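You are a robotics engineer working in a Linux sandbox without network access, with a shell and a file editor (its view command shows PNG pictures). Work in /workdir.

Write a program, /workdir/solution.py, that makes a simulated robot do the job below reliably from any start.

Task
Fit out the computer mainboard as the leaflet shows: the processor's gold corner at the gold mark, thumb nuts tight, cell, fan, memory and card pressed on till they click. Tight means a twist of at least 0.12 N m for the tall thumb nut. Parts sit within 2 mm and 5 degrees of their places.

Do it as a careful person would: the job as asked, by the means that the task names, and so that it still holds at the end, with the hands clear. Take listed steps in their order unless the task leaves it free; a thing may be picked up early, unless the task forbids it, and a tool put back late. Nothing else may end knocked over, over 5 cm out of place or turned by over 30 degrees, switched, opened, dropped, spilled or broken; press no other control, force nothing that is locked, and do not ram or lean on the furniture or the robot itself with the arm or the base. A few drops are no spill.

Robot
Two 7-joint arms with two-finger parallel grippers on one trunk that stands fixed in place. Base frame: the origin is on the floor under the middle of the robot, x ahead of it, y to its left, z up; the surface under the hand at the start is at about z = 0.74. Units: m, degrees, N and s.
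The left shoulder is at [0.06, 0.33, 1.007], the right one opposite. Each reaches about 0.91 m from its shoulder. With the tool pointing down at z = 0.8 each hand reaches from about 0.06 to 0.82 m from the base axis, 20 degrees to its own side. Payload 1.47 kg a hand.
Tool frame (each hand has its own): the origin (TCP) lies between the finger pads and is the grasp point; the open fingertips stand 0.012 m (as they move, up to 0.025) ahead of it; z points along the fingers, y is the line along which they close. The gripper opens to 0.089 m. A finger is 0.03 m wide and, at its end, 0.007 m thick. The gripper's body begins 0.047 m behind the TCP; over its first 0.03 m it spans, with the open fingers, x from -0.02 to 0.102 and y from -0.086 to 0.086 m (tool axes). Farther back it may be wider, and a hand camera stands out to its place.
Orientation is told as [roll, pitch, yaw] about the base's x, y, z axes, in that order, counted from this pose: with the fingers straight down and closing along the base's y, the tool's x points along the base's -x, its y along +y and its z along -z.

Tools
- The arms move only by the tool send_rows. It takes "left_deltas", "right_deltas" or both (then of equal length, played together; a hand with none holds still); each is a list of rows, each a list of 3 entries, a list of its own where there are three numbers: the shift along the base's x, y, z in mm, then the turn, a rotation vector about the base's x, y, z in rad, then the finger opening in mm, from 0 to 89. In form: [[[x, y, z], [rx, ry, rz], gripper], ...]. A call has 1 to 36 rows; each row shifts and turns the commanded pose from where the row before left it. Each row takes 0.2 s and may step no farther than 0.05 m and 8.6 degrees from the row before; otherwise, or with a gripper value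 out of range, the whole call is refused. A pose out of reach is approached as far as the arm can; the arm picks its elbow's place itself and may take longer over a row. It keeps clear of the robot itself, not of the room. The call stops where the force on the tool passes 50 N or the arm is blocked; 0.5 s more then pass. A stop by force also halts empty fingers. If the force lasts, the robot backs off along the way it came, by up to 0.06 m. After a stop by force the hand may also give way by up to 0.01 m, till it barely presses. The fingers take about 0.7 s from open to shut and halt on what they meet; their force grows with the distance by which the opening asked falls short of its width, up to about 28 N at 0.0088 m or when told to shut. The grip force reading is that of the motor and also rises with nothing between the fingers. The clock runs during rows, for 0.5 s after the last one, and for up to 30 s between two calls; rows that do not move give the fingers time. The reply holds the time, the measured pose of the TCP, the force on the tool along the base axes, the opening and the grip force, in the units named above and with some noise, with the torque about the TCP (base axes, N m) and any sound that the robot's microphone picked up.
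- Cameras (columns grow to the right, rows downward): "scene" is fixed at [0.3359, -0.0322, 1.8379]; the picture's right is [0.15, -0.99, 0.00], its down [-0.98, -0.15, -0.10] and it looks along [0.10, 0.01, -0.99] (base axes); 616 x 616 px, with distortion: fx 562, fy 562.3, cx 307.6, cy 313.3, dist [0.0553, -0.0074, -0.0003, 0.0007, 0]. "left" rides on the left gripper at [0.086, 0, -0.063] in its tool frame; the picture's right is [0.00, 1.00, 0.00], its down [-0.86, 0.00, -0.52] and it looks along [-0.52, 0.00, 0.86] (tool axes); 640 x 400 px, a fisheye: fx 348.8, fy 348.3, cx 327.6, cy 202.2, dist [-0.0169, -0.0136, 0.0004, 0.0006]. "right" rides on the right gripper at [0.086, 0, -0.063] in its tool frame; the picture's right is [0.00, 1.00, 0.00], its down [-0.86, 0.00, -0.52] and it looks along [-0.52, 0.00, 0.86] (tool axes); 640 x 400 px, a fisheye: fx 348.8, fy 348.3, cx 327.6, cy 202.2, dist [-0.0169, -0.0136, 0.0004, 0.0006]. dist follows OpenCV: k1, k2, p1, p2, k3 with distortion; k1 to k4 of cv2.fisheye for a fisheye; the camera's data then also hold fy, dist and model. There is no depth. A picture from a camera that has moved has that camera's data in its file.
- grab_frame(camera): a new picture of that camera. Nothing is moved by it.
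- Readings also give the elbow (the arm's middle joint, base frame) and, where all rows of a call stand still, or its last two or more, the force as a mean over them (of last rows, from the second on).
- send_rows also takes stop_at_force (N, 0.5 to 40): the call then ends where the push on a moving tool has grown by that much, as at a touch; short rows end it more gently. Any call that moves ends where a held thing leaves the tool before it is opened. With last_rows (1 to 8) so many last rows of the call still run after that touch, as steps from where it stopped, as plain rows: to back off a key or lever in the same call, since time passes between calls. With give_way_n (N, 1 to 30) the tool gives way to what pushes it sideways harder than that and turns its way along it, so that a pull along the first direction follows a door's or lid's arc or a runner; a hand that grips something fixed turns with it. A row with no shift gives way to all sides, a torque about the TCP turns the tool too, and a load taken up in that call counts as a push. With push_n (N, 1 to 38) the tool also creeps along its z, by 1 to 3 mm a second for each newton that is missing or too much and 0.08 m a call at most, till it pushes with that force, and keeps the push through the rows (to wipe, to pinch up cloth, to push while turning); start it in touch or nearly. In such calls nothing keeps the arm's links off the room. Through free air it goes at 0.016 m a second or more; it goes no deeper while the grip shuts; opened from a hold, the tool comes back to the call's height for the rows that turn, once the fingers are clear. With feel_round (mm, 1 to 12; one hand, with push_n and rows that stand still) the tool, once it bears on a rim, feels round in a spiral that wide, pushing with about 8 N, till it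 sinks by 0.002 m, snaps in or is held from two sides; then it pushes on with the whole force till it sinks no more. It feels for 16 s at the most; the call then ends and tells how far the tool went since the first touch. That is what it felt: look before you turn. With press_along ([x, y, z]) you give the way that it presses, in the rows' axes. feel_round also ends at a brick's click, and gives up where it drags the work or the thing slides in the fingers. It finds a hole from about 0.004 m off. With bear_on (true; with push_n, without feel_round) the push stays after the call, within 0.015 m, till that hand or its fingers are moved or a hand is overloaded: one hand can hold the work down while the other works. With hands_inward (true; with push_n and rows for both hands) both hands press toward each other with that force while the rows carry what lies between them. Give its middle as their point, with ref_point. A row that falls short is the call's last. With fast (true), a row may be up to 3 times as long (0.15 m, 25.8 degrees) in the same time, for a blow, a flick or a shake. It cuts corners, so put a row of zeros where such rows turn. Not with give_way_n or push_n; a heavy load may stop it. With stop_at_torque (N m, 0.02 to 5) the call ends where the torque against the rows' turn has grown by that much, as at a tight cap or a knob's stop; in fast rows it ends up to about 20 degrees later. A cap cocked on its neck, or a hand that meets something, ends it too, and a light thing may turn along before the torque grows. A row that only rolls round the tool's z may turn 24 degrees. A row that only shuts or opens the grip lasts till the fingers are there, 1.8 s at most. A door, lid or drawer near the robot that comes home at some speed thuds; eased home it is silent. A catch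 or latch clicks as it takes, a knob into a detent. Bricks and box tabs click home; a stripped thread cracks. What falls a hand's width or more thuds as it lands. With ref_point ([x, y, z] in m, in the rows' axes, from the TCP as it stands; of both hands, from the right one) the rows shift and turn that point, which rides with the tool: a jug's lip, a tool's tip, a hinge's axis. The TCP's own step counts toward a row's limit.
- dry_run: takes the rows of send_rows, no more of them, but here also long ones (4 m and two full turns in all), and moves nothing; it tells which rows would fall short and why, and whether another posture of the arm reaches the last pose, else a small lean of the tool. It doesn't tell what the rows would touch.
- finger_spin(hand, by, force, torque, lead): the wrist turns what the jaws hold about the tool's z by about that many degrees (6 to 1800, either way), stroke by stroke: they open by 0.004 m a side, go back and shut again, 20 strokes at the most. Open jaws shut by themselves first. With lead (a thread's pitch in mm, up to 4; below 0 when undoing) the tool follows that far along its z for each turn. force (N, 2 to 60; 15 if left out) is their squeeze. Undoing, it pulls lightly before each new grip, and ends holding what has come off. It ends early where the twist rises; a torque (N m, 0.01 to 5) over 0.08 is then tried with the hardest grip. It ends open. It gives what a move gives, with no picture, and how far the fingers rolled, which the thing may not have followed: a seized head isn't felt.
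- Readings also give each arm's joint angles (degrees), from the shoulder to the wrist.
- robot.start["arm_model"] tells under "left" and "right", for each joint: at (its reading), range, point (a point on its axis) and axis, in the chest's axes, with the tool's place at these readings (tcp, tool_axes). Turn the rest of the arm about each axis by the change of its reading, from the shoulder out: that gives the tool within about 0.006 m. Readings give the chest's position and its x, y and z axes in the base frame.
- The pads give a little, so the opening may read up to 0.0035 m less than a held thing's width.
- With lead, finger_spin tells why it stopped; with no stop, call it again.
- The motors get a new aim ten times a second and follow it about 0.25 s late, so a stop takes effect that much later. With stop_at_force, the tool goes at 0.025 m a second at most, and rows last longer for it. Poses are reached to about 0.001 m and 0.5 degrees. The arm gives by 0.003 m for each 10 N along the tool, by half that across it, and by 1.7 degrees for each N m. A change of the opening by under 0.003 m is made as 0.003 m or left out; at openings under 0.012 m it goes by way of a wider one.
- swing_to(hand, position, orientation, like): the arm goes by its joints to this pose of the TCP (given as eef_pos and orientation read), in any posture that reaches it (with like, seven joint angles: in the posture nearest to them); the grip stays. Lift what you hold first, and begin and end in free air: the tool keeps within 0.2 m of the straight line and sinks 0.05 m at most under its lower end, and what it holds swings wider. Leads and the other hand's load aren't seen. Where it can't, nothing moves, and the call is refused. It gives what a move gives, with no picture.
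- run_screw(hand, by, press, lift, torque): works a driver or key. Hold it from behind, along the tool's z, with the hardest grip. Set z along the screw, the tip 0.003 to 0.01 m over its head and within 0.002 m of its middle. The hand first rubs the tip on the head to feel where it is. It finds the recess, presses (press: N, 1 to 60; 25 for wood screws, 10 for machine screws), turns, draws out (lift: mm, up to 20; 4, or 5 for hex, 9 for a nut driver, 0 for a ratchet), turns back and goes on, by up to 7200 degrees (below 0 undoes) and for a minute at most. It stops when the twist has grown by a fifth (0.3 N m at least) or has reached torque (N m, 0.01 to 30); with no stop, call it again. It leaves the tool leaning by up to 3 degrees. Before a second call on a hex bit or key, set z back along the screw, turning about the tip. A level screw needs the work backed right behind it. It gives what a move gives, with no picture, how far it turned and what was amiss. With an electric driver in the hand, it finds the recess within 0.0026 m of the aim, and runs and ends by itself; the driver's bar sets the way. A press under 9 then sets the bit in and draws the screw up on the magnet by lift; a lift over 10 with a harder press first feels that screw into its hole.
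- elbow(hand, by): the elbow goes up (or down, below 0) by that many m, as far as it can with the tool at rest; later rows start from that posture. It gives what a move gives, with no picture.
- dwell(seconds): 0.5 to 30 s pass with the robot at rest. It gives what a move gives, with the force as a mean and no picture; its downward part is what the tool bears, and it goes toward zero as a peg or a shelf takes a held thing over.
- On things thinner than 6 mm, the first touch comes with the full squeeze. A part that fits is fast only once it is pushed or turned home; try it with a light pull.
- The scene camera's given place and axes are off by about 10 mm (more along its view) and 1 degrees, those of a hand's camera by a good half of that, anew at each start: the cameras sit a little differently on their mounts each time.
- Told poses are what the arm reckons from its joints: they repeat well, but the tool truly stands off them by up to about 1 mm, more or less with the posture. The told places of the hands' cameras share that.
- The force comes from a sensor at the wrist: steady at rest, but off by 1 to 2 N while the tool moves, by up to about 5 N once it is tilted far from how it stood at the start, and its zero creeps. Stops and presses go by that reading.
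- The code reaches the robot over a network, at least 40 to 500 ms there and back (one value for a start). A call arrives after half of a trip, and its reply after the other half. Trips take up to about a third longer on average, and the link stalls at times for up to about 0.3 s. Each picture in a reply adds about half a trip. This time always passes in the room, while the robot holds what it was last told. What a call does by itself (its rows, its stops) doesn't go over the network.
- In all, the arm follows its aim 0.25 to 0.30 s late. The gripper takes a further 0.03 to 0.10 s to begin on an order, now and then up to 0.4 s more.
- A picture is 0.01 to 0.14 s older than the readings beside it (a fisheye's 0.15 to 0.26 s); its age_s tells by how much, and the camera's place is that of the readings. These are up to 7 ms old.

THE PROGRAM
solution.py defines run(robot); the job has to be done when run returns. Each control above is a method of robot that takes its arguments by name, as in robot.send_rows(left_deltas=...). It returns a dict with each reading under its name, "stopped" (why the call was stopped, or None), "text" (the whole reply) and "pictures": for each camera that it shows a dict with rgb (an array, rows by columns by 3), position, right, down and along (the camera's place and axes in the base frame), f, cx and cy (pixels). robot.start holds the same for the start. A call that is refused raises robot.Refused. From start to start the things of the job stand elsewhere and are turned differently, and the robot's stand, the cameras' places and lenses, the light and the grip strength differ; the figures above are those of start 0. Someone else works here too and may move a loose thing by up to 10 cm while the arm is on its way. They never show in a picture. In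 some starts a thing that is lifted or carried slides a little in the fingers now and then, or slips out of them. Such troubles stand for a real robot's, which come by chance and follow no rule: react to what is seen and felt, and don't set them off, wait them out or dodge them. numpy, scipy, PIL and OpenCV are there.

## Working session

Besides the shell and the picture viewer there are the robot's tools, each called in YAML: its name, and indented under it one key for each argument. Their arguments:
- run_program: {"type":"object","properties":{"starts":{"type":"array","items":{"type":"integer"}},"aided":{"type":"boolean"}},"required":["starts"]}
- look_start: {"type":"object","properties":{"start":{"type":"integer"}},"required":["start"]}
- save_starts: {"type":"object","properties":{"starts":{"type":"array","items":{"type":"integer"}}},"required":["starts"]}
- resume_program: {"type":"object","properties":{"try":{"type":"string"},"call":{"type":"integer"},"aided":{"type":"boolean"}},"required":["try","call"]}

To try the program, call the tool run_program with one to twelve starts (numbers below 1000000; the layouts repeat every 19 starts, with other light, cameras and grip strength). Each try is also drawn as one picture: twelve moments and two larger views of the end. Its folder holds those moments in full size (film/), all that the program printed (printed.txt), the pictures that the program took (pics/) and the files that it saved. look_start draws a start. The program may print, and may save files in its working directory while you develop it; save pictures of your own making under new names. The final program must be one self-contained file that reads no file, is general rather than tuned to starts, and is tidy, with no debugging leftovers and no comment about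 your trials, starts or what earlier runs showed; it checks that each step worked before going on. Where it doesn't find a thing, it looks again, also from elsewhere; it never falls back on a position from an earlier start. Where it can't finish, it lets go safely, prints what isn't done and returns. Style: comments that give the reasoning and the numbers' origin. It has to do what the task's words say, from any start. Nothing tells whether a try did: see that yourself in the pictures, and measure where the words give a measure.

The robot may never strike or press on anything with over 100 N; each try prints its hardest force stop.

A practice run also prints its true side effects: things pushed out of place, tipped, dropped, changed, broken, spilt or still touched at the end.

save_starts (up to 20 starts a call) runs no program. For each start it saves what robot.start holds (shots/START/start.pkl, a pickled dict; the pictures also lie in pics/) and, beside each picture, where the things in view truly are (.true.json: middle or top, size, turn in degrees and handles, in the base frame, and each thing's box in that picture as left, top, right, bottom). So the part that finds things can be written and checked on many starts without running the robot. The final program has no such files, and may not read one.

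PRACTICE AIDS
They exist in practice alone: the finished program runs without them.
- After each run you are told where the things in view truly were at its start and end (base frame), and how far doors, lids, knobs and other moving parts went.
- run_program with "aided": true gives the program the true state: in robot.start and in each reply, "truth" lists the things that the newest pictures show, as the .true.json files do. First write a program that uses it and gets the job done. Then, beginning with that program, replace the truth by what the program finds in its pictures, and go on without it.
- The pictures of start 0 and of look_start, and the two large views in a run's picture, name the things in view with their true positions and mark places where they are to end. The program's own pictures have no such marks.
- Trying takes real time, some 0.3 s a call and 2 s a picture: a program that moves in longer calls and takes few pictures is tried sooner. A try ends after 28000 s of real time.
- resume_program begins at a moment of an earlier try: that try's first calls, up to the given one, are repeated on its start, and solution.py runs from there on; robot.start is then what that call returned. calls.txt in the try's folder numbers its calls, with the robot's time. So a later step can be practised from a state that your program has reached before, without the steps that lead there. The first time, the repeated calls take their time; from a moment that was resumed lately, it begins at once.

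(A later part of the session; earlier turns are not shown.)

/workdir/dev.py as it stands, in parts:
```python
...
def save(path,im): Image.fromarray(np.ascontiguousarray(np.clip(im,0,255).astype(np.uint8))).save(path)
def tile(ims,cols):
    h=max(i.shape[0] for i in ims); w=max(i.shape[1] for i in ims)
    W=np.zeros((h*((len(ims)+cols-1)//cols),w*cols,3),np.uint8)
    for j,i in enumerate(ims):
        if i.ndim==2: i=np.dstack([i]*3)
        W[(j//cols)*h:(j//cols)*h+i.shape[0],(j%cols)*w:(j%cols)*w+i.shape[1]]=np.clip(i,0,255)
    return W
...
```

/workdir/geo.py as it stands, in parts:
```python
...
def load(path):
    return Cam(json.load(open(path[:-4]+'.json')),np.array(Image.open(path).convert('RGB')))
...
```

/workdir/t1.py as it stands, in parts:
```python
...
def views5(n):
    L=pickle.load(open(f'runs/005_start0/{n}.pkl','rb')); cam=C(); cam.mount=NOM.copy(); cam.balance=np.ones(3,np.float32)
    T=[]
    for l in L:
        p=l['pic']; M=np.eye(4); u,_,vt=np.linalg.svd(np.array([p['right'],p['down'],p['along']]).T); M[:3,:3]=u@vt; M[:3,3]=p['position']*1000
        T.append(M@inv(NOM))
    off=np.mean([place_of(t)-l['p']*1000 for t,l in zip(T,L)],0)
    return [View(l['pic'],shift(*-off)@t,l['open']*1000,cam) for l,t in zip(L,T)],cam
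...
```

```bash
cd /workdir && cat src/30_models.py dev.py t1.py base.py kin.py
```

```text
# ---------------------------------------------------------------------------
# The things, as measured in calibrated close-ups
# ---------------------------------------------------------------------------

TABLE_Z = 740.0
BOARD_Z = TABLE_Z + 16  # the board's origin is the middle of its green top
SOCKET = np.array([-19.0, 32.0])
STUDS = [SOCKET + (x, y) for y in (37.5, -37.5) for x in (37.5, -37.5)]
HOLDER = np.array([-58.0, -42.0])
MEMORY_SLOTS = (53.5, 73.0)

BOARD_ITEMS = [
    ('pcb', 'prism', rect(-94.6, 94.6, -94.6, 94.6), -1.6, 0, GREEN, 6),
    ('tri', 'patch', [(-49.2, 0.6), (-37.2, 0.6), (-49.2, 12.6)], 0, GOLD, 1.5),
    ('pads', 'patch', square(*SOCKET, 17.5), 3.4, GOLD, 2.5),
    ('sockc', 'patch', square(*SOCKET, 5.3), 3.4, -GOLD, 2),
    ('contact', 'patch', rect(-63.3, -52.7, -44.3, -39.7), 1.2, LIGHT, 1.5),
    ('holder', 'prism', circle(*HOLDER, 12), 0, 3, -GREEN, 2),
    *[('cap%d' % k, 'patch', circle(-68, 10 + 9 * k, 3.25, 12), 6.8, LIGHT, 2) for k in range(6)],
    *[('capb', 'patch', circle(x, y, 3.25, 12), 7, LIGHT, 2) for x, y in ((35, -60), (43, -68), (35, -76))],
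    ('chip1', 'prism', square(61, -77, 7), 0, 1, -GREEN, 2),
    ('chip2', 'prism', rect(73, 80, -80, -72), 0, 1, -GREEN, 2),
    ('chip3', 'prism', rect(21, 31, -44, -36), 0, 1, -GREEN, 2),
    ('chip4', 'prism', square(-80, -55.5, 4.5), 0, 1, -GREEN, 2),
    ('atx', 'patch', rect(83, 93, -30.5, 22.5), 12, LIGHT, 3),
    ('mem1', 'prism', rect(49.5, 57.5, -49, 91), 0, 6, -GREEN, 5),
    ('mem2', 'prism', rect(69, 77, -49, 91), 0, 6, -GREEN, 5),
    ('pci', 'prism', rect(-66, 24, -82, -74), 0, 7, BLUE, 4),
    ('chipset', 'prism', rect(-21, 13, -52, -28), 0, 8, BLUE, 3),
    ('lat1', 'patch', rect(49.5, 57.5, 91, 95.3), 9.2, LIGHT, 1.5),
    ('lat2', 'patch', rect(69, 77, 91, 95.3), 9.2, LIGHT, 1.5),
    ('lat3', 'patch', rect(-71.3, -66.5, -82, -74), 9.2, LIGHT, 1.5),
    *[('choke', 'prism', square(-42.8 + 9.4 * k, 83, 3.6), 0, 5, -GREEN, 2) for k in range(6)],
    *[('stud', 'prism', circle(*s, 2.5, 16), 0, 25, -GREEN, 3) for s in STUDS],
]
import glob,pickle,sys,copy,time
src=''.join(open(f).read() for f in sorted(glob.glob('/workdir/src/*.py')))
open('/workdir/main.py','w').write(src)
sys.path.insert(0,'/workdir')
from main import *
import main
from PIL import Image
np.set_printoptions(precision=2,suppress=True,linewidth=170)
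def save(path,im): Image.fromarray(np.ascontiguousarray(np.clip(im,0,255).astype(np.uint8))).save(path)
def tile(ims,cols):
    h=max(i.shape[0] for i in ims); w=max(i.shape[1] for i in ims)
    W=np.zeros((h*((len(ims)+cols-1)//cols),w*cols,3),np.uint8)
    for j,i in enumerate(ims):
        if i.ndim==2: i=np.dstack([i]*3)
        W[(j//cols)*h:(j//cols)*h+i.shape[0],(j%cols)*w:(j%cols)*w+i.shape[1]]=np.clip(i,0,255)
    return W
def draw(view,items,scale=2,crop=None,size=None,label=''):
    """items: (shape,pose) in base frame; green=match, red=miss"""
    pts=[];res=[]
    for shape,pose in items:
        pieces,px,nr=view.outline(shape,inv(view.pose)@pose,fingers=not hasattr(shape,'is_gripper'))
        if not len(pieces): continue
        off,st=view.edges_near(pieces,px,nr,2); ok=np.clip(st/CLEAR_EDGE-0.5,0,1)*np.clip(2-1.4*np.abs(off),0,1)>0.5
        res.append((px,nr,ok)); pts.append(px)
    x0,y0,x1,y1=0,0,640,400
    if crop is not None and pts:
        P=np.vstack(pts); c=(P.min(0)+P.max(0))/2; h=max((P.max(0)-P.min(0)).max()/2+crop,20)
        x0,y0,x1,y1=int(c[0]-h),int(c[1]-h),int(c[0]-h)+int(2*h),int(c[1]-h)+int(2*h)
    if size: scale=size/(x1-x0)
    M=np.array([[scale,0,-x0*scale],[0,scale,-y0*scale]],float)
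    im=cv2.warpAffine(view.raw,M,(int((x1-x0)*scale),int((y1-y0)*scale)),flags=cv2.INTER_CUBIC)
    for px,nr,ok in res:
        for p,n,o in zip(px,nr,ok):
            q=(p-[x0,y0])*scale; t=n[::-1]*[1,-1]*1.5
            cv2.line(im,tuple(np.int32((q-t)*16)),tuple(np.int32((q+t)*16)),(0,255,0) if o else (255,0,255),1,cv2.LINE_AA,4)
    cv2.putText(im,label,(3,14),0,0.45,(255,255,0))
    return im
from scipy.optimize import least_squares
def fitdims(make,p0,vp,reaches=(4,3,2,2),sig=2.0,fixed=()):
    """make(p)->Shape with constant piece count; vp: list of (view, pose)"""
    p=np.array(p0,float); p0=p.copy(); n0=len(make(p).pieces)
    for reach in reaches:
        S=make(p); base=S.pieces[:,0].copy(); J=[]
        for i in range(len(p)):
            for e in (0.01,-0.01):
                q=p.copy(); q[i]+=e; T=make(q)
                if len(T.pieces)==len(base): break
            J.append((T.pieces[:,0]-base)/e)
        J=np.array(J); key={tuple(pc.ravel()):i for i,pc in enumerate(S.pieces)}
        F=[]
        for v,pose in vp:
            rel=inv(v.pose)@pose; pc,px,nr=v.outline(S,rel,fingers=not hasattr(S,'is_gripper'))
            if not len(pc): continue
            off,st=v.edges_near(pc,px,nr,reach); ok=st>CLEAR_EDGE; idx=np.array([key[tuple(a.ravel())] for a in pc])[ok]
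            F.append((v,rel,idx,(px+off[:,None]*nr)[ok],nr[ok]))
        def f(d):
            P=base+np.einsum('i,inj->nj',d,J)
            return np.concatenate([np.sum((v.pixels(apply(rel,P[idx]))-e)*nr,1) for v,rel,idx,e,nr in F]+[(p+d-p0)/np.where(np.isin(np.arange(len(p)),fixed),0.001,sig)*0.3])
        r=least_squares(f,np.zeros(len(p)),loss='cauchy',f_scale=0.4); p=p+r.x
    return p,np.median(np.abs(r.fun)),len(r.fun)
from dev import *
class C: pass
NOM=shift(86.3,0,-63)@turn(y=-31.15)@turn(z=90)
def views5(n):
    L=pickle.load(open(f'runs/005_start0/{n}.pkl','rb')); cam=C(); cam.mount=NOM.copy(); cam.balance=np.ones(3,np.float32)
    T=[]
    for l in L:
        p=l['pic']; M=np.eye(4); u,_,vt=np.linalg.svd(np.array([p['right'],p['down'],p['along']]).T); M[:3,:3]=u@vt; M[:3,3]=p['position']*1000
        T.append(M@inv(NOM))
    off=np.mean([place_of(t)-l['p']*1000 for t,l in zip(T,L)],0)
    return [View(l['pic'],shift(*-off)@t,l['open']*1000,cam) for l,t in zip(L,T)],cam
def mk(items):
    s=Shape()
    for it in items: getattr(s,it[1])(*it[2:])
    return s
if __name__=='__main__':
    print(NOM)
    B=mk(BOARD_ITEMS); print(len(B.pieces))
    out={}
    for n,k in (('left',14),('right',4)):
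        V,cam=views5(n); b0=shift(629,21,756)@turn(z=-88)
        cam.mount=NOM@step([2.3,3,8.8,-.1,0,-.57]) if n=='left' else NOM
        for reaches in ((20,14,8,5),(5,3,2,2)):
            m0=cam.mount; t=time.time()
            x,cnt=adjust([(v,B,lambda x,v=v:inv(v.tool@m0@step(x))@b0@step(x[6:])) for v in V[:k]],[8,8,8,1,1,1,5,5,0,0,0,3],reaches)
            cam.mount=m0@step(x); b0=b0@step(x[6:]); print(n,x,cnt[:,1]/cnt[:,0],time.time()-t)
        print(place_of(cam.mount),place_of(b0),yaw_of(b0))
        out[n]=cam.mount,b0
        if n=='left': save('v/a.png',tile([draw(V[i],[(B,b0)],1.5) for i in (2,7,10,12)],2))
    pickle.dump(out,open('cal5.pkl','wb'))
import numpy as np, time, pickle, os
from scipy.spatial.transform import Rotation as Rot
from kin import *
def log(*a):
    with open("log.txt","a") as f: print(*a,file=f)
R0=np.diag([-1.,1.,-1.])
def rot(rpy): return Rot.from_euler('xyz',rpy,degrees=True).as_matrix()@R0
def rpy(R): return Rot.from_matrix(R@R0).as_euler('xyz',degrees=True)
def tool(yaw,tilt=0,side=0):
    # tilt>0: camera side goes up
    return rot([0,0,yaw])@Rot.from_euler('y',tilt,degrees=True).as_matrix()@Rot.from_euler('x',side,degrees=True).as_matrix()
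def solve(k,p,R,q3=0,sgn=1):
    best=None
    az=np.degrees(np.arctan2(*(p-k.P[0])[1::-1]))*k.A[0][2]
    for q7 in (-120,0,120):
        q=np.array([az,20,q3,90,0,70,q7],float); idx=[0,1,3,4,5,6]
        for _ in range(40):
            tp,tR,P,A=k.fk(q)
            e=np.r_[p-tp,0.3*Rot.from_matrix(R@tR.T).as_rotvec()]
            if np.linalg.norm(e)<1e-5: break
            J=np.vstack([np.cross(A,tp-P).T,0.3*A.T])[:,idx]
            dq=np.linalg.solve(J.T@J+1e-4*np.eye(6),J.T@e); dq*=min(1,0.4/np.abs(dq).max())
            q[idx]+=np.degrees(dq)
        q=(q+180)%360-180
        if np.linalg.norm(e)<1e-3 and np.all(q>k.rng[:,0]+2) and np.all(q<k.rng[:,1]-2):
            if best is None or abs(q[4])<abs(best[4]): best=q
    return best
class Arm:
    def __init__(s,robot,name):
        s.r=robot; s.n=name; s.last=robot.start
        s.k=Kin(robot.start if 'arm_model' in robot.start else pickle.load(open('/workdir/shots/0/start.pkl','rb')),name)
        s.p=np.array(robot.start[name+'_eef_pos']); s.R=rot(robot.start[name+'_orientation']); s.g=robot.start[name+'_opening']*1000
        s.g=min(s.g,89); s.log=[]
    def rows(s,p,R,g,step=0.045,ang=8.0,minrows=1):
        d=np.array(p)-s.p; rv=Rot.from_matrix(R@s.R.T).as_rotvec()
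        n=max(minrows,int(np.ceil(max(np.linalg.norm(d)/step,np.degrees(np.linalg.norm(rv))/ang))))
        return [[list(d/n*1000),list(rv/n),g] for _ in range(n)]
    def show(s,tag,r):
        s.last=r; n=s.n
        s.mp=np.array(r[n+'_eef_pos']); s.mR=rot(r[n+'_orientation'])
        extra=[l for l in r['text'].split('\n') if not l.startswith(('left_','right_','chest','clock','stops so','left joints','right joints'))]
        log(f"t={r['clock']}",n,tag,'->',s.mp,r[n+'_orientation'],'F',r[n+'_ft_force'],'T',r[n+'_wrist_torque'],'open',r[n+'_opening'],r[n+'_finger_force'],'q',r[n+'_joint angles'],extra)
    def go(s,p=None,R=None,g=None,step=0.045,ang=8.0,hold=0,**kw):
        p=s.p if p is None else np.array(p,float); R=s.R if R is None else R; g=s.g if g is None else g
        rows=s.rows(p,R,g,step,ang)+[[[0,0,0],[0,0,0],g]]*hold
        for i in range(0,len(rows),36):
            r=s.r.send_rows(**{s.n+'_deltas':rows[i:i+36]},**kw)
            if r['stopped']: break
        s.g=g; s.p=p; s.R=R
        s.show(f'go {np.round(p,4)} {np.round(rpy(R),1)} {g} {kw}',r)
        if r['stopped'] or kw: s.p=s.mp; s.R=s.mR
        return r
    def swing(s,p,R,q3=0):
        p=np.array(p,float); q=solve(s.k,p,R,q3)
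        if q is None: print('no ik',p,rpy(R)); return None
        r=s.r.swing_to(hand=s.n,position=list(p),orientation=list(rpy(R)),like=list(q))
        s.p=p; s.R=R
        s.show(f'swing {np.round(p,4)} {np.round(rpy(R),1)} like {np.round(q,1)}',r)
        return r
    def pic(s,tag=''):
        r=s.r.grab_frame(camera=s.n); d=r['pictures'][s.n]
        s.log.append(dict(tag=tag,pic=d,p=s.mp,R=s.mR,open=s.last[s.n+'_opening'],q=s.last[s.n+'_joint angles'],truth=r.get('truth')))
        pickle.dump(s.log,open(s.n+'.pkl','wb'))
        return d
import numpy as np
from scipy.spatial.transform import Rotation as Rot
def axrot(a,t):
    K=np.array([[0,-a[2],a[1]],[a[2],0,-a[0]],[-a[1],a[0],0]]); return np.eye(3)+np.sin(t)*K+(1-np.cos(t))*K@K
class Kin:
    def __init__(s,start,n):
        m=start['arm_model'][n]; C=np.array(start['chest axes']).T; o=np.array(start['chest position'])
        s.q0=np.array(m['at']); s.P=np.array(m['point'])@C.T+o; s.A=np.array(m['axis'])@C.T; s.A/=np.linalg.norm(s.A,axis=1)[:,None]
        s.tcp=C@np.array(m['tcp'])+o; s.T=C@np.array(m['tool_axes']).T; s.rng=np.array(m['range'])
    def fk(s,q):
        R=np.eye(3); t=np.zeros(3); P=[];A=[]
        for i in range(7):
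            P.append(R@s.P[i]+t); A.append(R@s.A[i])
            Q=axrot(s.A[i],np.radians(q[i]-s.q0[i])); t=t+R@(s.P[i]-Q@s.P[i]); R=R@Q
        return R@s.tcp+t,R@s.T,np.array(P),np.array(A)
    def ik(s,p,R,q,qpref=None,it=60):
        q=np.array(q,float)
        for _ in range(it):
            tp,tR,P,A=s.fk(q)
            e=np.r_[p-tp,0.3*Rot.from_matrix(R@tR.T).as_rotvec()]
            J=np.vstack([np.cross(A,tp-P).T,0.3*A.T])
            Ji=J.T@np.linalg.inv(J@J.T+1e-4*np.eye(6))
            dq=Ji@e
            if qpref is not None: dq+=(np.eye(7)-np.linalg.pinv(J)@J)@np.radians(qpref-q)*0.3
            m=np.abs(dq).max()
            if m>0.3: dq*=0.3/m
            q=np.clip(q+np.degrees(dq),s.rng[:,0],s.rng[:,1])
        return q,np.linalg.norm(e)
```

```bash
cd /workdir && cat t2.py geo.py g3.py mont.py; ls shots/0 shots/0/pics; cat shots/0/pics/000_scene.true.json | head -c 5000
```

```text
from t1 import *
cal=pickle.load(open('cal5.pkl','rb'))
VL,cl=views5('left'); VR,cr=views5('right'); cl.mount,bl=cal['left']; cr.mount,br=cal['right']
def rc(x,y,w,h): return rect(x-w/2,x+w/2,y-h/2,y+h/2)
S=Shape
items={
 'pcb':(lambda p:S().prism(rc(*p[:4]),-1.6,p[4],GREEN,6),[0,0,189.3,189.3,0]),
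 'tri':(lambda p:S().patch([(p[0],p[1]),(p[0]+p[2],p[1]),(p[0],p[1]+p[2])],p[3],GOLD,1.5),[-49.2,.6,12,0]),
 'pads':(lambda p:S().patch(square(*p[:3]),p[3],GOLD,2.5),[-19,32,17.5,3.4]),
 'sockc':(lambda p:S().patch(square(*p[:3]),p[3],-GOLD,2),[-19,32,5.3,3.4]),
 'contact':(lambda p:S().patch(rc(*p[:4]),p[4],LIGHT,1.5),[-58,-42,10.6,4.6,1.2]),
 'holder':(lambda p:S().prism(circle(*p[:3]),0,p[3],-GREEN),[-58,-42,12,3]),
 'caps':(lambda p:[s:=S(),[s.patch(circle(p[0],p[1]+p[2]*k,p[3],12),p[4],LIGHT) for k in range(6)]][0],[-68,10,9,3.25,6.8]),
 **{'cap%d'%i:(lambda p:S().patch(circle(*p[:3],12),p[3],LIGHT),[x,y,3.25,7]) for i,(x,y) in enumerate(((35,-60),(43,-68),(35,-76)))},
 **{'chip%d'%i:(lambda p:S().prism(rc(*p[:4]),0,p[4],-GREEN),q+[1]) for i,q in enumerate(([61,-77,14,14],[76.5,-76,7,8],[26,-40,10,8],[-80,-55.5,9,9]))},
 'atx':(lambda p:S().patch(rc(*p[:4]),p[4],LIGHT,3),[88,-4,10,53,12]),
 **{'mem%d'%i:(lambda p:S().prism(rect(p[0]-p[1]/2,p[0]+p[1]/2,p[2],85),0,p[3],-GREEN,4.1),[x,7.5,-49,5]) for i,x in enumerate((53.5,73))},
 'pci':(lambda p:S().prism(rc(*p[:4]),0,p[4],BLUE,4),[-21,-78,90,8,7]),
 'chipset':(lambda p:S().prism(rc(*p[:4]),0,p[4],BLUE,3),[-4,-40,34,24,8]),
 **{'lat%d'%i:(lambda p:S().patch(rc(*p[:4]),p[4],LIGHT,1.5),q+[9.2]) for i,q in enumerate(([53.5,93,8,4.3],[73,93,8,4.3],[-69,-78,4.8,8]))},
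 **{'stud%d'%i:(lambda p:S().prism(circle(*p[:3],16),0,p[3],-GREEN,3),[*s,2.5,25]) for i,s in enumerate(STUDS)},
}
P={k:np.array(v[1],float) for k,v in items.items()}
vp=[(v,bl) for v in VL[:14]]+[(v,br) for v in VR[:4]]
for it in range(3):
    B=S()
    for k in items: B.add(items[k][0](P[k]),np.eye(4))
    vp=[(v,refine(B,[v],b,[.5,.5,.3,.1,.1,.1],(3,2,2))[0]) for v,b in vp]
    for k in items:
        P[k],m,n=fitdims(items[k][0],P[k],vp,(3,2))
        if it==2: print(k,P[k],'%.2f'%m,n)
for v,b in vp: print(place_of(b),'%.2f %.2f'%(yaw_of(b),tilt_of(b)),end=' | ')
import numpy as np, cv2, json, pickle
from PIL import Image
from scipy.spatial.transform import Rotation as Rot
class Cam:
    def __init__(s,d,rgb=None):
        s.p=np.array(d['position'],float)
        M=np.array([d['right'],d['down'],d['along']],float).T
        u,_,vt=np.linalg.svd(M); s.R=u@vt
        s.f=np.array([d['f'],d.get('fy',d['f'])]); s.c=np.array([d['cx'],d['cy']]); s.k=np.array(d['dist'],float); s.model=d['model']
        s.rgb=d.get('rgb') if rgb is None else rgb
    def project(s,P):
        P=np.asarray(P,float); q=(P-s.p)@s.R
        if s.model=='fisheye':
            r=np.hypot(q[...,0],q[...,1]); th=np.arctan2(r,q[...,2]); t2=th*th; k=s.k
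            d=th*(1+t2*(k[0]+t2*(k[1]+t2*(k[2]+t2*k[3]))))/np.maximum(r,1e-12)
            uv=q[...,:2]*d[...,None]*s.f+s.c
            uv[th>1.35]=-1e4
            return uv
        z=np.maximum(q[...,2],1e-6); x=q[...,0]/z; y=q[...,1]/z; r2=x*x+y*y; k=s.k
        g=1+r2*(k[0]+r2*(k[1]+r2*k[4]))
        uv=np.stack([x*g+2*k[2]*x*y+k[3]*(r2+2*x*x), y*g+k[2]*(r2+2*y*y)+2*k[3]*x*y],-1)*s.f+s.c
        uv[(r2>1.5)]=-1e4
        return uv
    def ray(s,uv):
        uv=np.asarray(uv,float); m=(uv-s.c)/s.f
        if s.model=='fisheye':
            rd=np.linalg.norm(m,axis=-1); th=rd.copy(); k=s.k
            for _ in range(12):
                t2=th*th; th=rd/(1+t2*(k[0]+t2*(k[1]+t2*(k[2]+t2*k[3]))))
            q=np.concatenate([m*(np.sin(th)/np.maximum(rd,1e-12))[...,None],np.cos(th)[...,None]],-1)
        else:
            K=np.array([[s.f[0],0,s.c[0]],[0,s.f[1],s.c[1]],[0,0,1]])
            m=cv2.undistortPoints(uv.reshape(-1,1,2),K,s.k).reshape(uv.shape)
            q=np.concatenate([m,np.ones(m.shape[:-1]+(1,))],-1); q/=np.linalg.norm(q,axis=-1,keepdims=True)
        return q@s.R.T
    def onz(s,uv,z):
        d=s.ray(uv); return s.p+d*((z-s.p[2])/d[...,2])[...,None]
    def ortho(s,o,ex,ey,w,h,res):
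        u,v=np.meshgrid(np.arange(w)*res,np.arange(h)*res)
        P=np.asarray(o)+u[...,None]*np.asarray(ex)+v[...,None]*np.asarray(ey)
        uv=s.project(P).astype(np.float32)
        return cv2.remap(s.rgb,uv[...,0],uv[...,1],cv2.INTER_CUBIC)
def load(path):
    return Cam(json.load(open(path[:-4]+'.json')),np.array(Image.open(path).convert('RGB')))
def save(path,im): Image.fromarray(np.ascontiguousarray(im)).save(path)
def tile(ims,cols):
    h=max(i.shape[0] for i in ims); w=max(i.shape[1] for i in ims)
    W=np.zeros((h*((len(ims)+cols-1)//cols),w*cols,3),np.uint8)
    for j,i in enumerate(ims):
        if i.ndim==2: i=np.dstack([i]*3)
        W[(j//cols)*h:(j//cols)*h+i.shape[0],(j%cols)*w:(j%cols)*w+i.shape[1]]=i
    return W
from g2 import *
F=frame([0.629,0.021],-88); F=(F[0]+F[2]*0.0009,F[1],F[2])
def patches(cams,F,x,y,z,r,res=0.2):
    o,ex,ey=F; n=int(2*r/res); out=[]
    u,vv=np.meshgrid(np.arange(n)*res-r+x,y+r-np.arange(n)*res)
    P=o+u[...,None]*ex*1e-3+vv[...,None]*ey*1e-3+[0,0,z]
    for c in cams:
        uv=c.project(P).astype(np.float32)
        ok=(uv[...,0]>2)&(uv[...,0]<637)&(uv[...,1]>2)&(uv[...,1]<395)&~((uv[...,1]>255)&(np.abs(np.abs(uv[...,0]-320)-190)<90))
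        if ok.all(): out.append(cv2.remap(c.rgb,uv[...,0],uv[...,1],cv2.INTER_CUBIC).astype(np.float32))
    return out
def sweep(cams,F,name,x,y,r,z0,z1):
    best=[]
    for z in np.arange(z0,z1,0.0002):
        ps=patches(cams,F,x,y,z,r)
        if len(ps)<2: best.append((-1,z)); continue
        ps=[p-p.mean((0,1)) for p in ps]; ps=np.array([p.ravel()/np.linalg.norm(p) for p in ps]); n=len(ps)
        best.append((((ps@ps.T).sum()-n)/(n*n-n),z))
    s,z=max(best); print(name,'z=%.4f'%z,'ncc %.2f'%s); return z
if __name__=='__main__':
  ims=[]
  for name,x,y,r,z0,z1 in [('tri',-45,5,9,.75,.762),('sock',-19,33,9,.752,.765),('guide',0,14,6,.752,.765),('cell',-58,-42,8,.752,.765),('cellrim',-58,-42,15,.7585,.765),('caps',-70,30,12,.758,.775),('caps3',39,-69,14,.758,.775),('stud',19,-5,4,.765,.79),('stud',-56,-5,4,.765,.79),('stud',19,70,4,.765,.79),('stud',-56,70,4,.765,.79),('white',-70,-79,7,.76,.78),('white',53,91,7,.76,.78),('white',72,91,7,.76,.78),('atx',87,-20,10,.76,.78),('choke',-20,84,10,.758,.77),('chipset',-4,-39,19,.76,.775),('port',-87,2,14,.765,.79),('port',-87,24,14,.765,.79),('port',-87,50,14,.765,.79),('port',-87,72,14,.765,.79),('slotend',18,-78,7,.76,.775),('memend',53,-46,7,.758,.775),('chip',60,-77,10,.752,.765)]:
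    z=sweep(cams,F,name,x,y,r,z0,z1); R=max(r,8)+2
    ims.append(top(cams,F,x-R,x+R,y-R,y+R,z,2*R/300,step=5))
  save('v/a.png',tile(ims,6))
import sys
from PIL import Image, ImageDraw
# usage: mont.py out cols scale files...
out=sys.argv[1]; cols=int(sys.argv[2]); sc=float(sys.argv[3]); fs=sys.argv[4:]
ims=[Image.open(f).convert('RGB') for f in fs]
ims=[i.resize((int(i.width*sc),int(i.height*sc)),Image.LANCZOS) for i in ims]
w=max(i.width for i in ims); h=max(i.height for i in ims)
W=Image.new('RGB',(w*cols,h*((len(ims)+cols-1)//cols)))
for j,(i,f) in enumerate(zip(ims,fs)):
    ImageDraw.Draw(i).text((3,3),f.split('/')[-1],fill=(255,0,255))
    W.paste(i,((j%cols)*w,(j//cols)*h))
W.save(out)
shots/0:
pics
start.pkl

shots/0/pics:
000_left.json
000_left.png
000_left.true.json
000_right.json
000_right.png
000_right.true.json
000_scene.json
000_scene.png
000_scene.true.json
{"time_s": 0.0, "things": [{"name": "computer mainboard", "centre": [0.629, 0.021, 0.761], "size": [0.212, 0.212, 0.043], "yaw": -88.0, "tilt": 0, "foot_top_z": [0.74, 0.783], "box": [245, 159, 366, 277]}, {"name": "processor", "centre": [0.56, 0.205, 0.753], "size": [0.037, 0.037, 0.004], "yaw": -90.0, "tilt": 0, "foot_top_z": [0.751, 0.755], "box": [195, 228, 217, 250]}, {"name": "finned heat sink", "centre": [0.524, -0.182, 0.759], "size": [0.089, 0.089, 0.039], "yaw": 176.0, "tilt": 0, "foot_top_z": [0.74, 0.779], "box": [376, 259, 429, 312]}, {"name": "nylon spacer", "centre": [0.718, 0.228, 0.75], "size": [0.012, 0.012, 0.012], "yaw": -31.0, "tilt": 0, "foot_top_z": [0.744, 0.756], "box": [203, 154, 211, 162]}, {"name": "nylon spacer", "centre": [0.618, 0.328, 0.75], "size": [0.012, 0.012, 0.012], "yaw": 126.0, "tilt": 0, "foot_top_z": [0.744, 0.756], "box": [144, 197, 153, 204]}, {"name": "nylon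 spacer", "centre": [0.388, 0.355, 0.746], "size": [0.012, 0.012, 0.012], "yaw": 30.0, "tilt": 0, "foot_top_z": [0.74, 0.752], "box": [110, 312, 119, 319]}, {"name": "nylon spacer", "centre": [0.423, 0.043, 0.746], "size": [0.012, 0.012, 0.012], "yaw": 33.0, "tilt": 0, "foot_top_z": [0.74, 0.752], "box": [275, 317, 282, 325]}, {"name": "coin cell", "centre": [0.56, 0.29, 0.753], "size": [0.02, 0.02, 0.003], "yaw": -90.0, "tilt": 0, "foot_top_z": [0.751, 0.754], "box": [162, 227, 168, 237]}, {"name": "tall thumb nut", "centre": [0.711, 0.417, 0.747], "size": [0.018, 0.018, 0.045], "yaw": -5.0, "tilt": 83, "foot_top_z": [0.734, 0.761], "box": [98, 144, 124, 154]}, {"name": "tall thumb nut", "centre": [0.666, 0.306, 0.752], "size": [0.018, 0.018, 0.045], "yaw": -138.0, "tilt": 83, "foot_top_z": [0.74, 0.763], "box": [153, 165, 172, 190]}, {"name": "tall thumb nut", "centre": [0.664, 0.257, 0.752], "size": [0.018, 0.018, 0.045], "yaw": -75.0, "tilt": 83, "foot_top_z": [0.74, 0.763], "box": [176, 178, 200, 188]}, {"name": "tall thumb nut", "centre": [0.77, 0.211, 0.747], "size": [0.018, 0.018, 0.045], "yaw": -8.0, "tilt": 83, "foot_top_z": [0.734, 0.761], "box": [208, 129, 232, 140]}, {"name": "square fan", "centre": [0.394, -0.282, 0.747], "size": [0.056, 0.056, 0.015], "yaw": 132.0, "tilt": 0, "foot_top_z": [0.74, 0.755], "box": [427, 341, 468, 381]}, {"name": "memory stick", "centre": [0.679, -0.189, 0.761], "size": [0.007, 0.133, 0.034], "yaw": -83.0, "tilt": 3, "foot_top_z": [0.744, 0.778], "box": [416, 169, 422, 242]}, {"name": "memory stick", "centre": [0.684, -0.231, 0.761], "size": [0.007, 0.133, 0.034], "yaw": -83.0, "tilt": 3, "foot_top_z": [0.744, 0.778], "box": [437, 170, 445, 242]}, {"name": "network card", "centre": [0.636, -0.314, 0.752], "size": [0.099, 0.017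, 0.062], "yaw": -105.0, "tilt": 90, "foot_top_z": [0.743, 0.761], "box": [449, 216, 488, 249]}]}
```

View /workdir/start0/pics/000_scene.png

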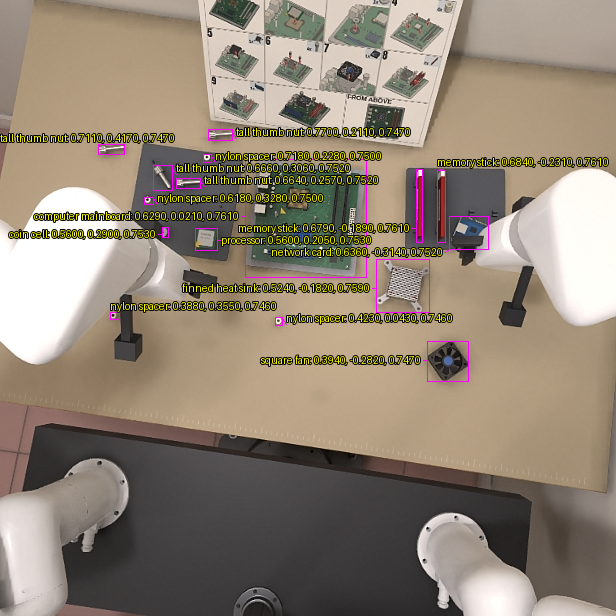

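```bash
cd /workdir && cat > t3.py <<'E'
from t1 import *
cal=pickle.load(open('cal5.pkl','rb'))
VL,cl=views5('left'); VR,cr=views5('right'); cl.mount,bl=cal['left']; cr.mount,br=cal['right']
if __name__=='__main__':
    save('v/a.png',tile([v.raw for v in VR[4:16]],3))
    save('v/b.png',tile([VL[i].raw for i in (2,7,14,16,18,19,20,21,22,23,24,25)],3))
E
python t3.py; ls runs/003_start0/pics | head -50
```

```text
000_left.json
000_left.png
000_right.json
000_right.png
000_scene.json
000_scene.png
003_left.json
003_left.png
006_left.json
006_left.png
008_left.json
008_left.png
011_left.json
011_left.png
013_left.json
013_left.png
016_left.json
016_left.png
018_left.json
018_left.png
```

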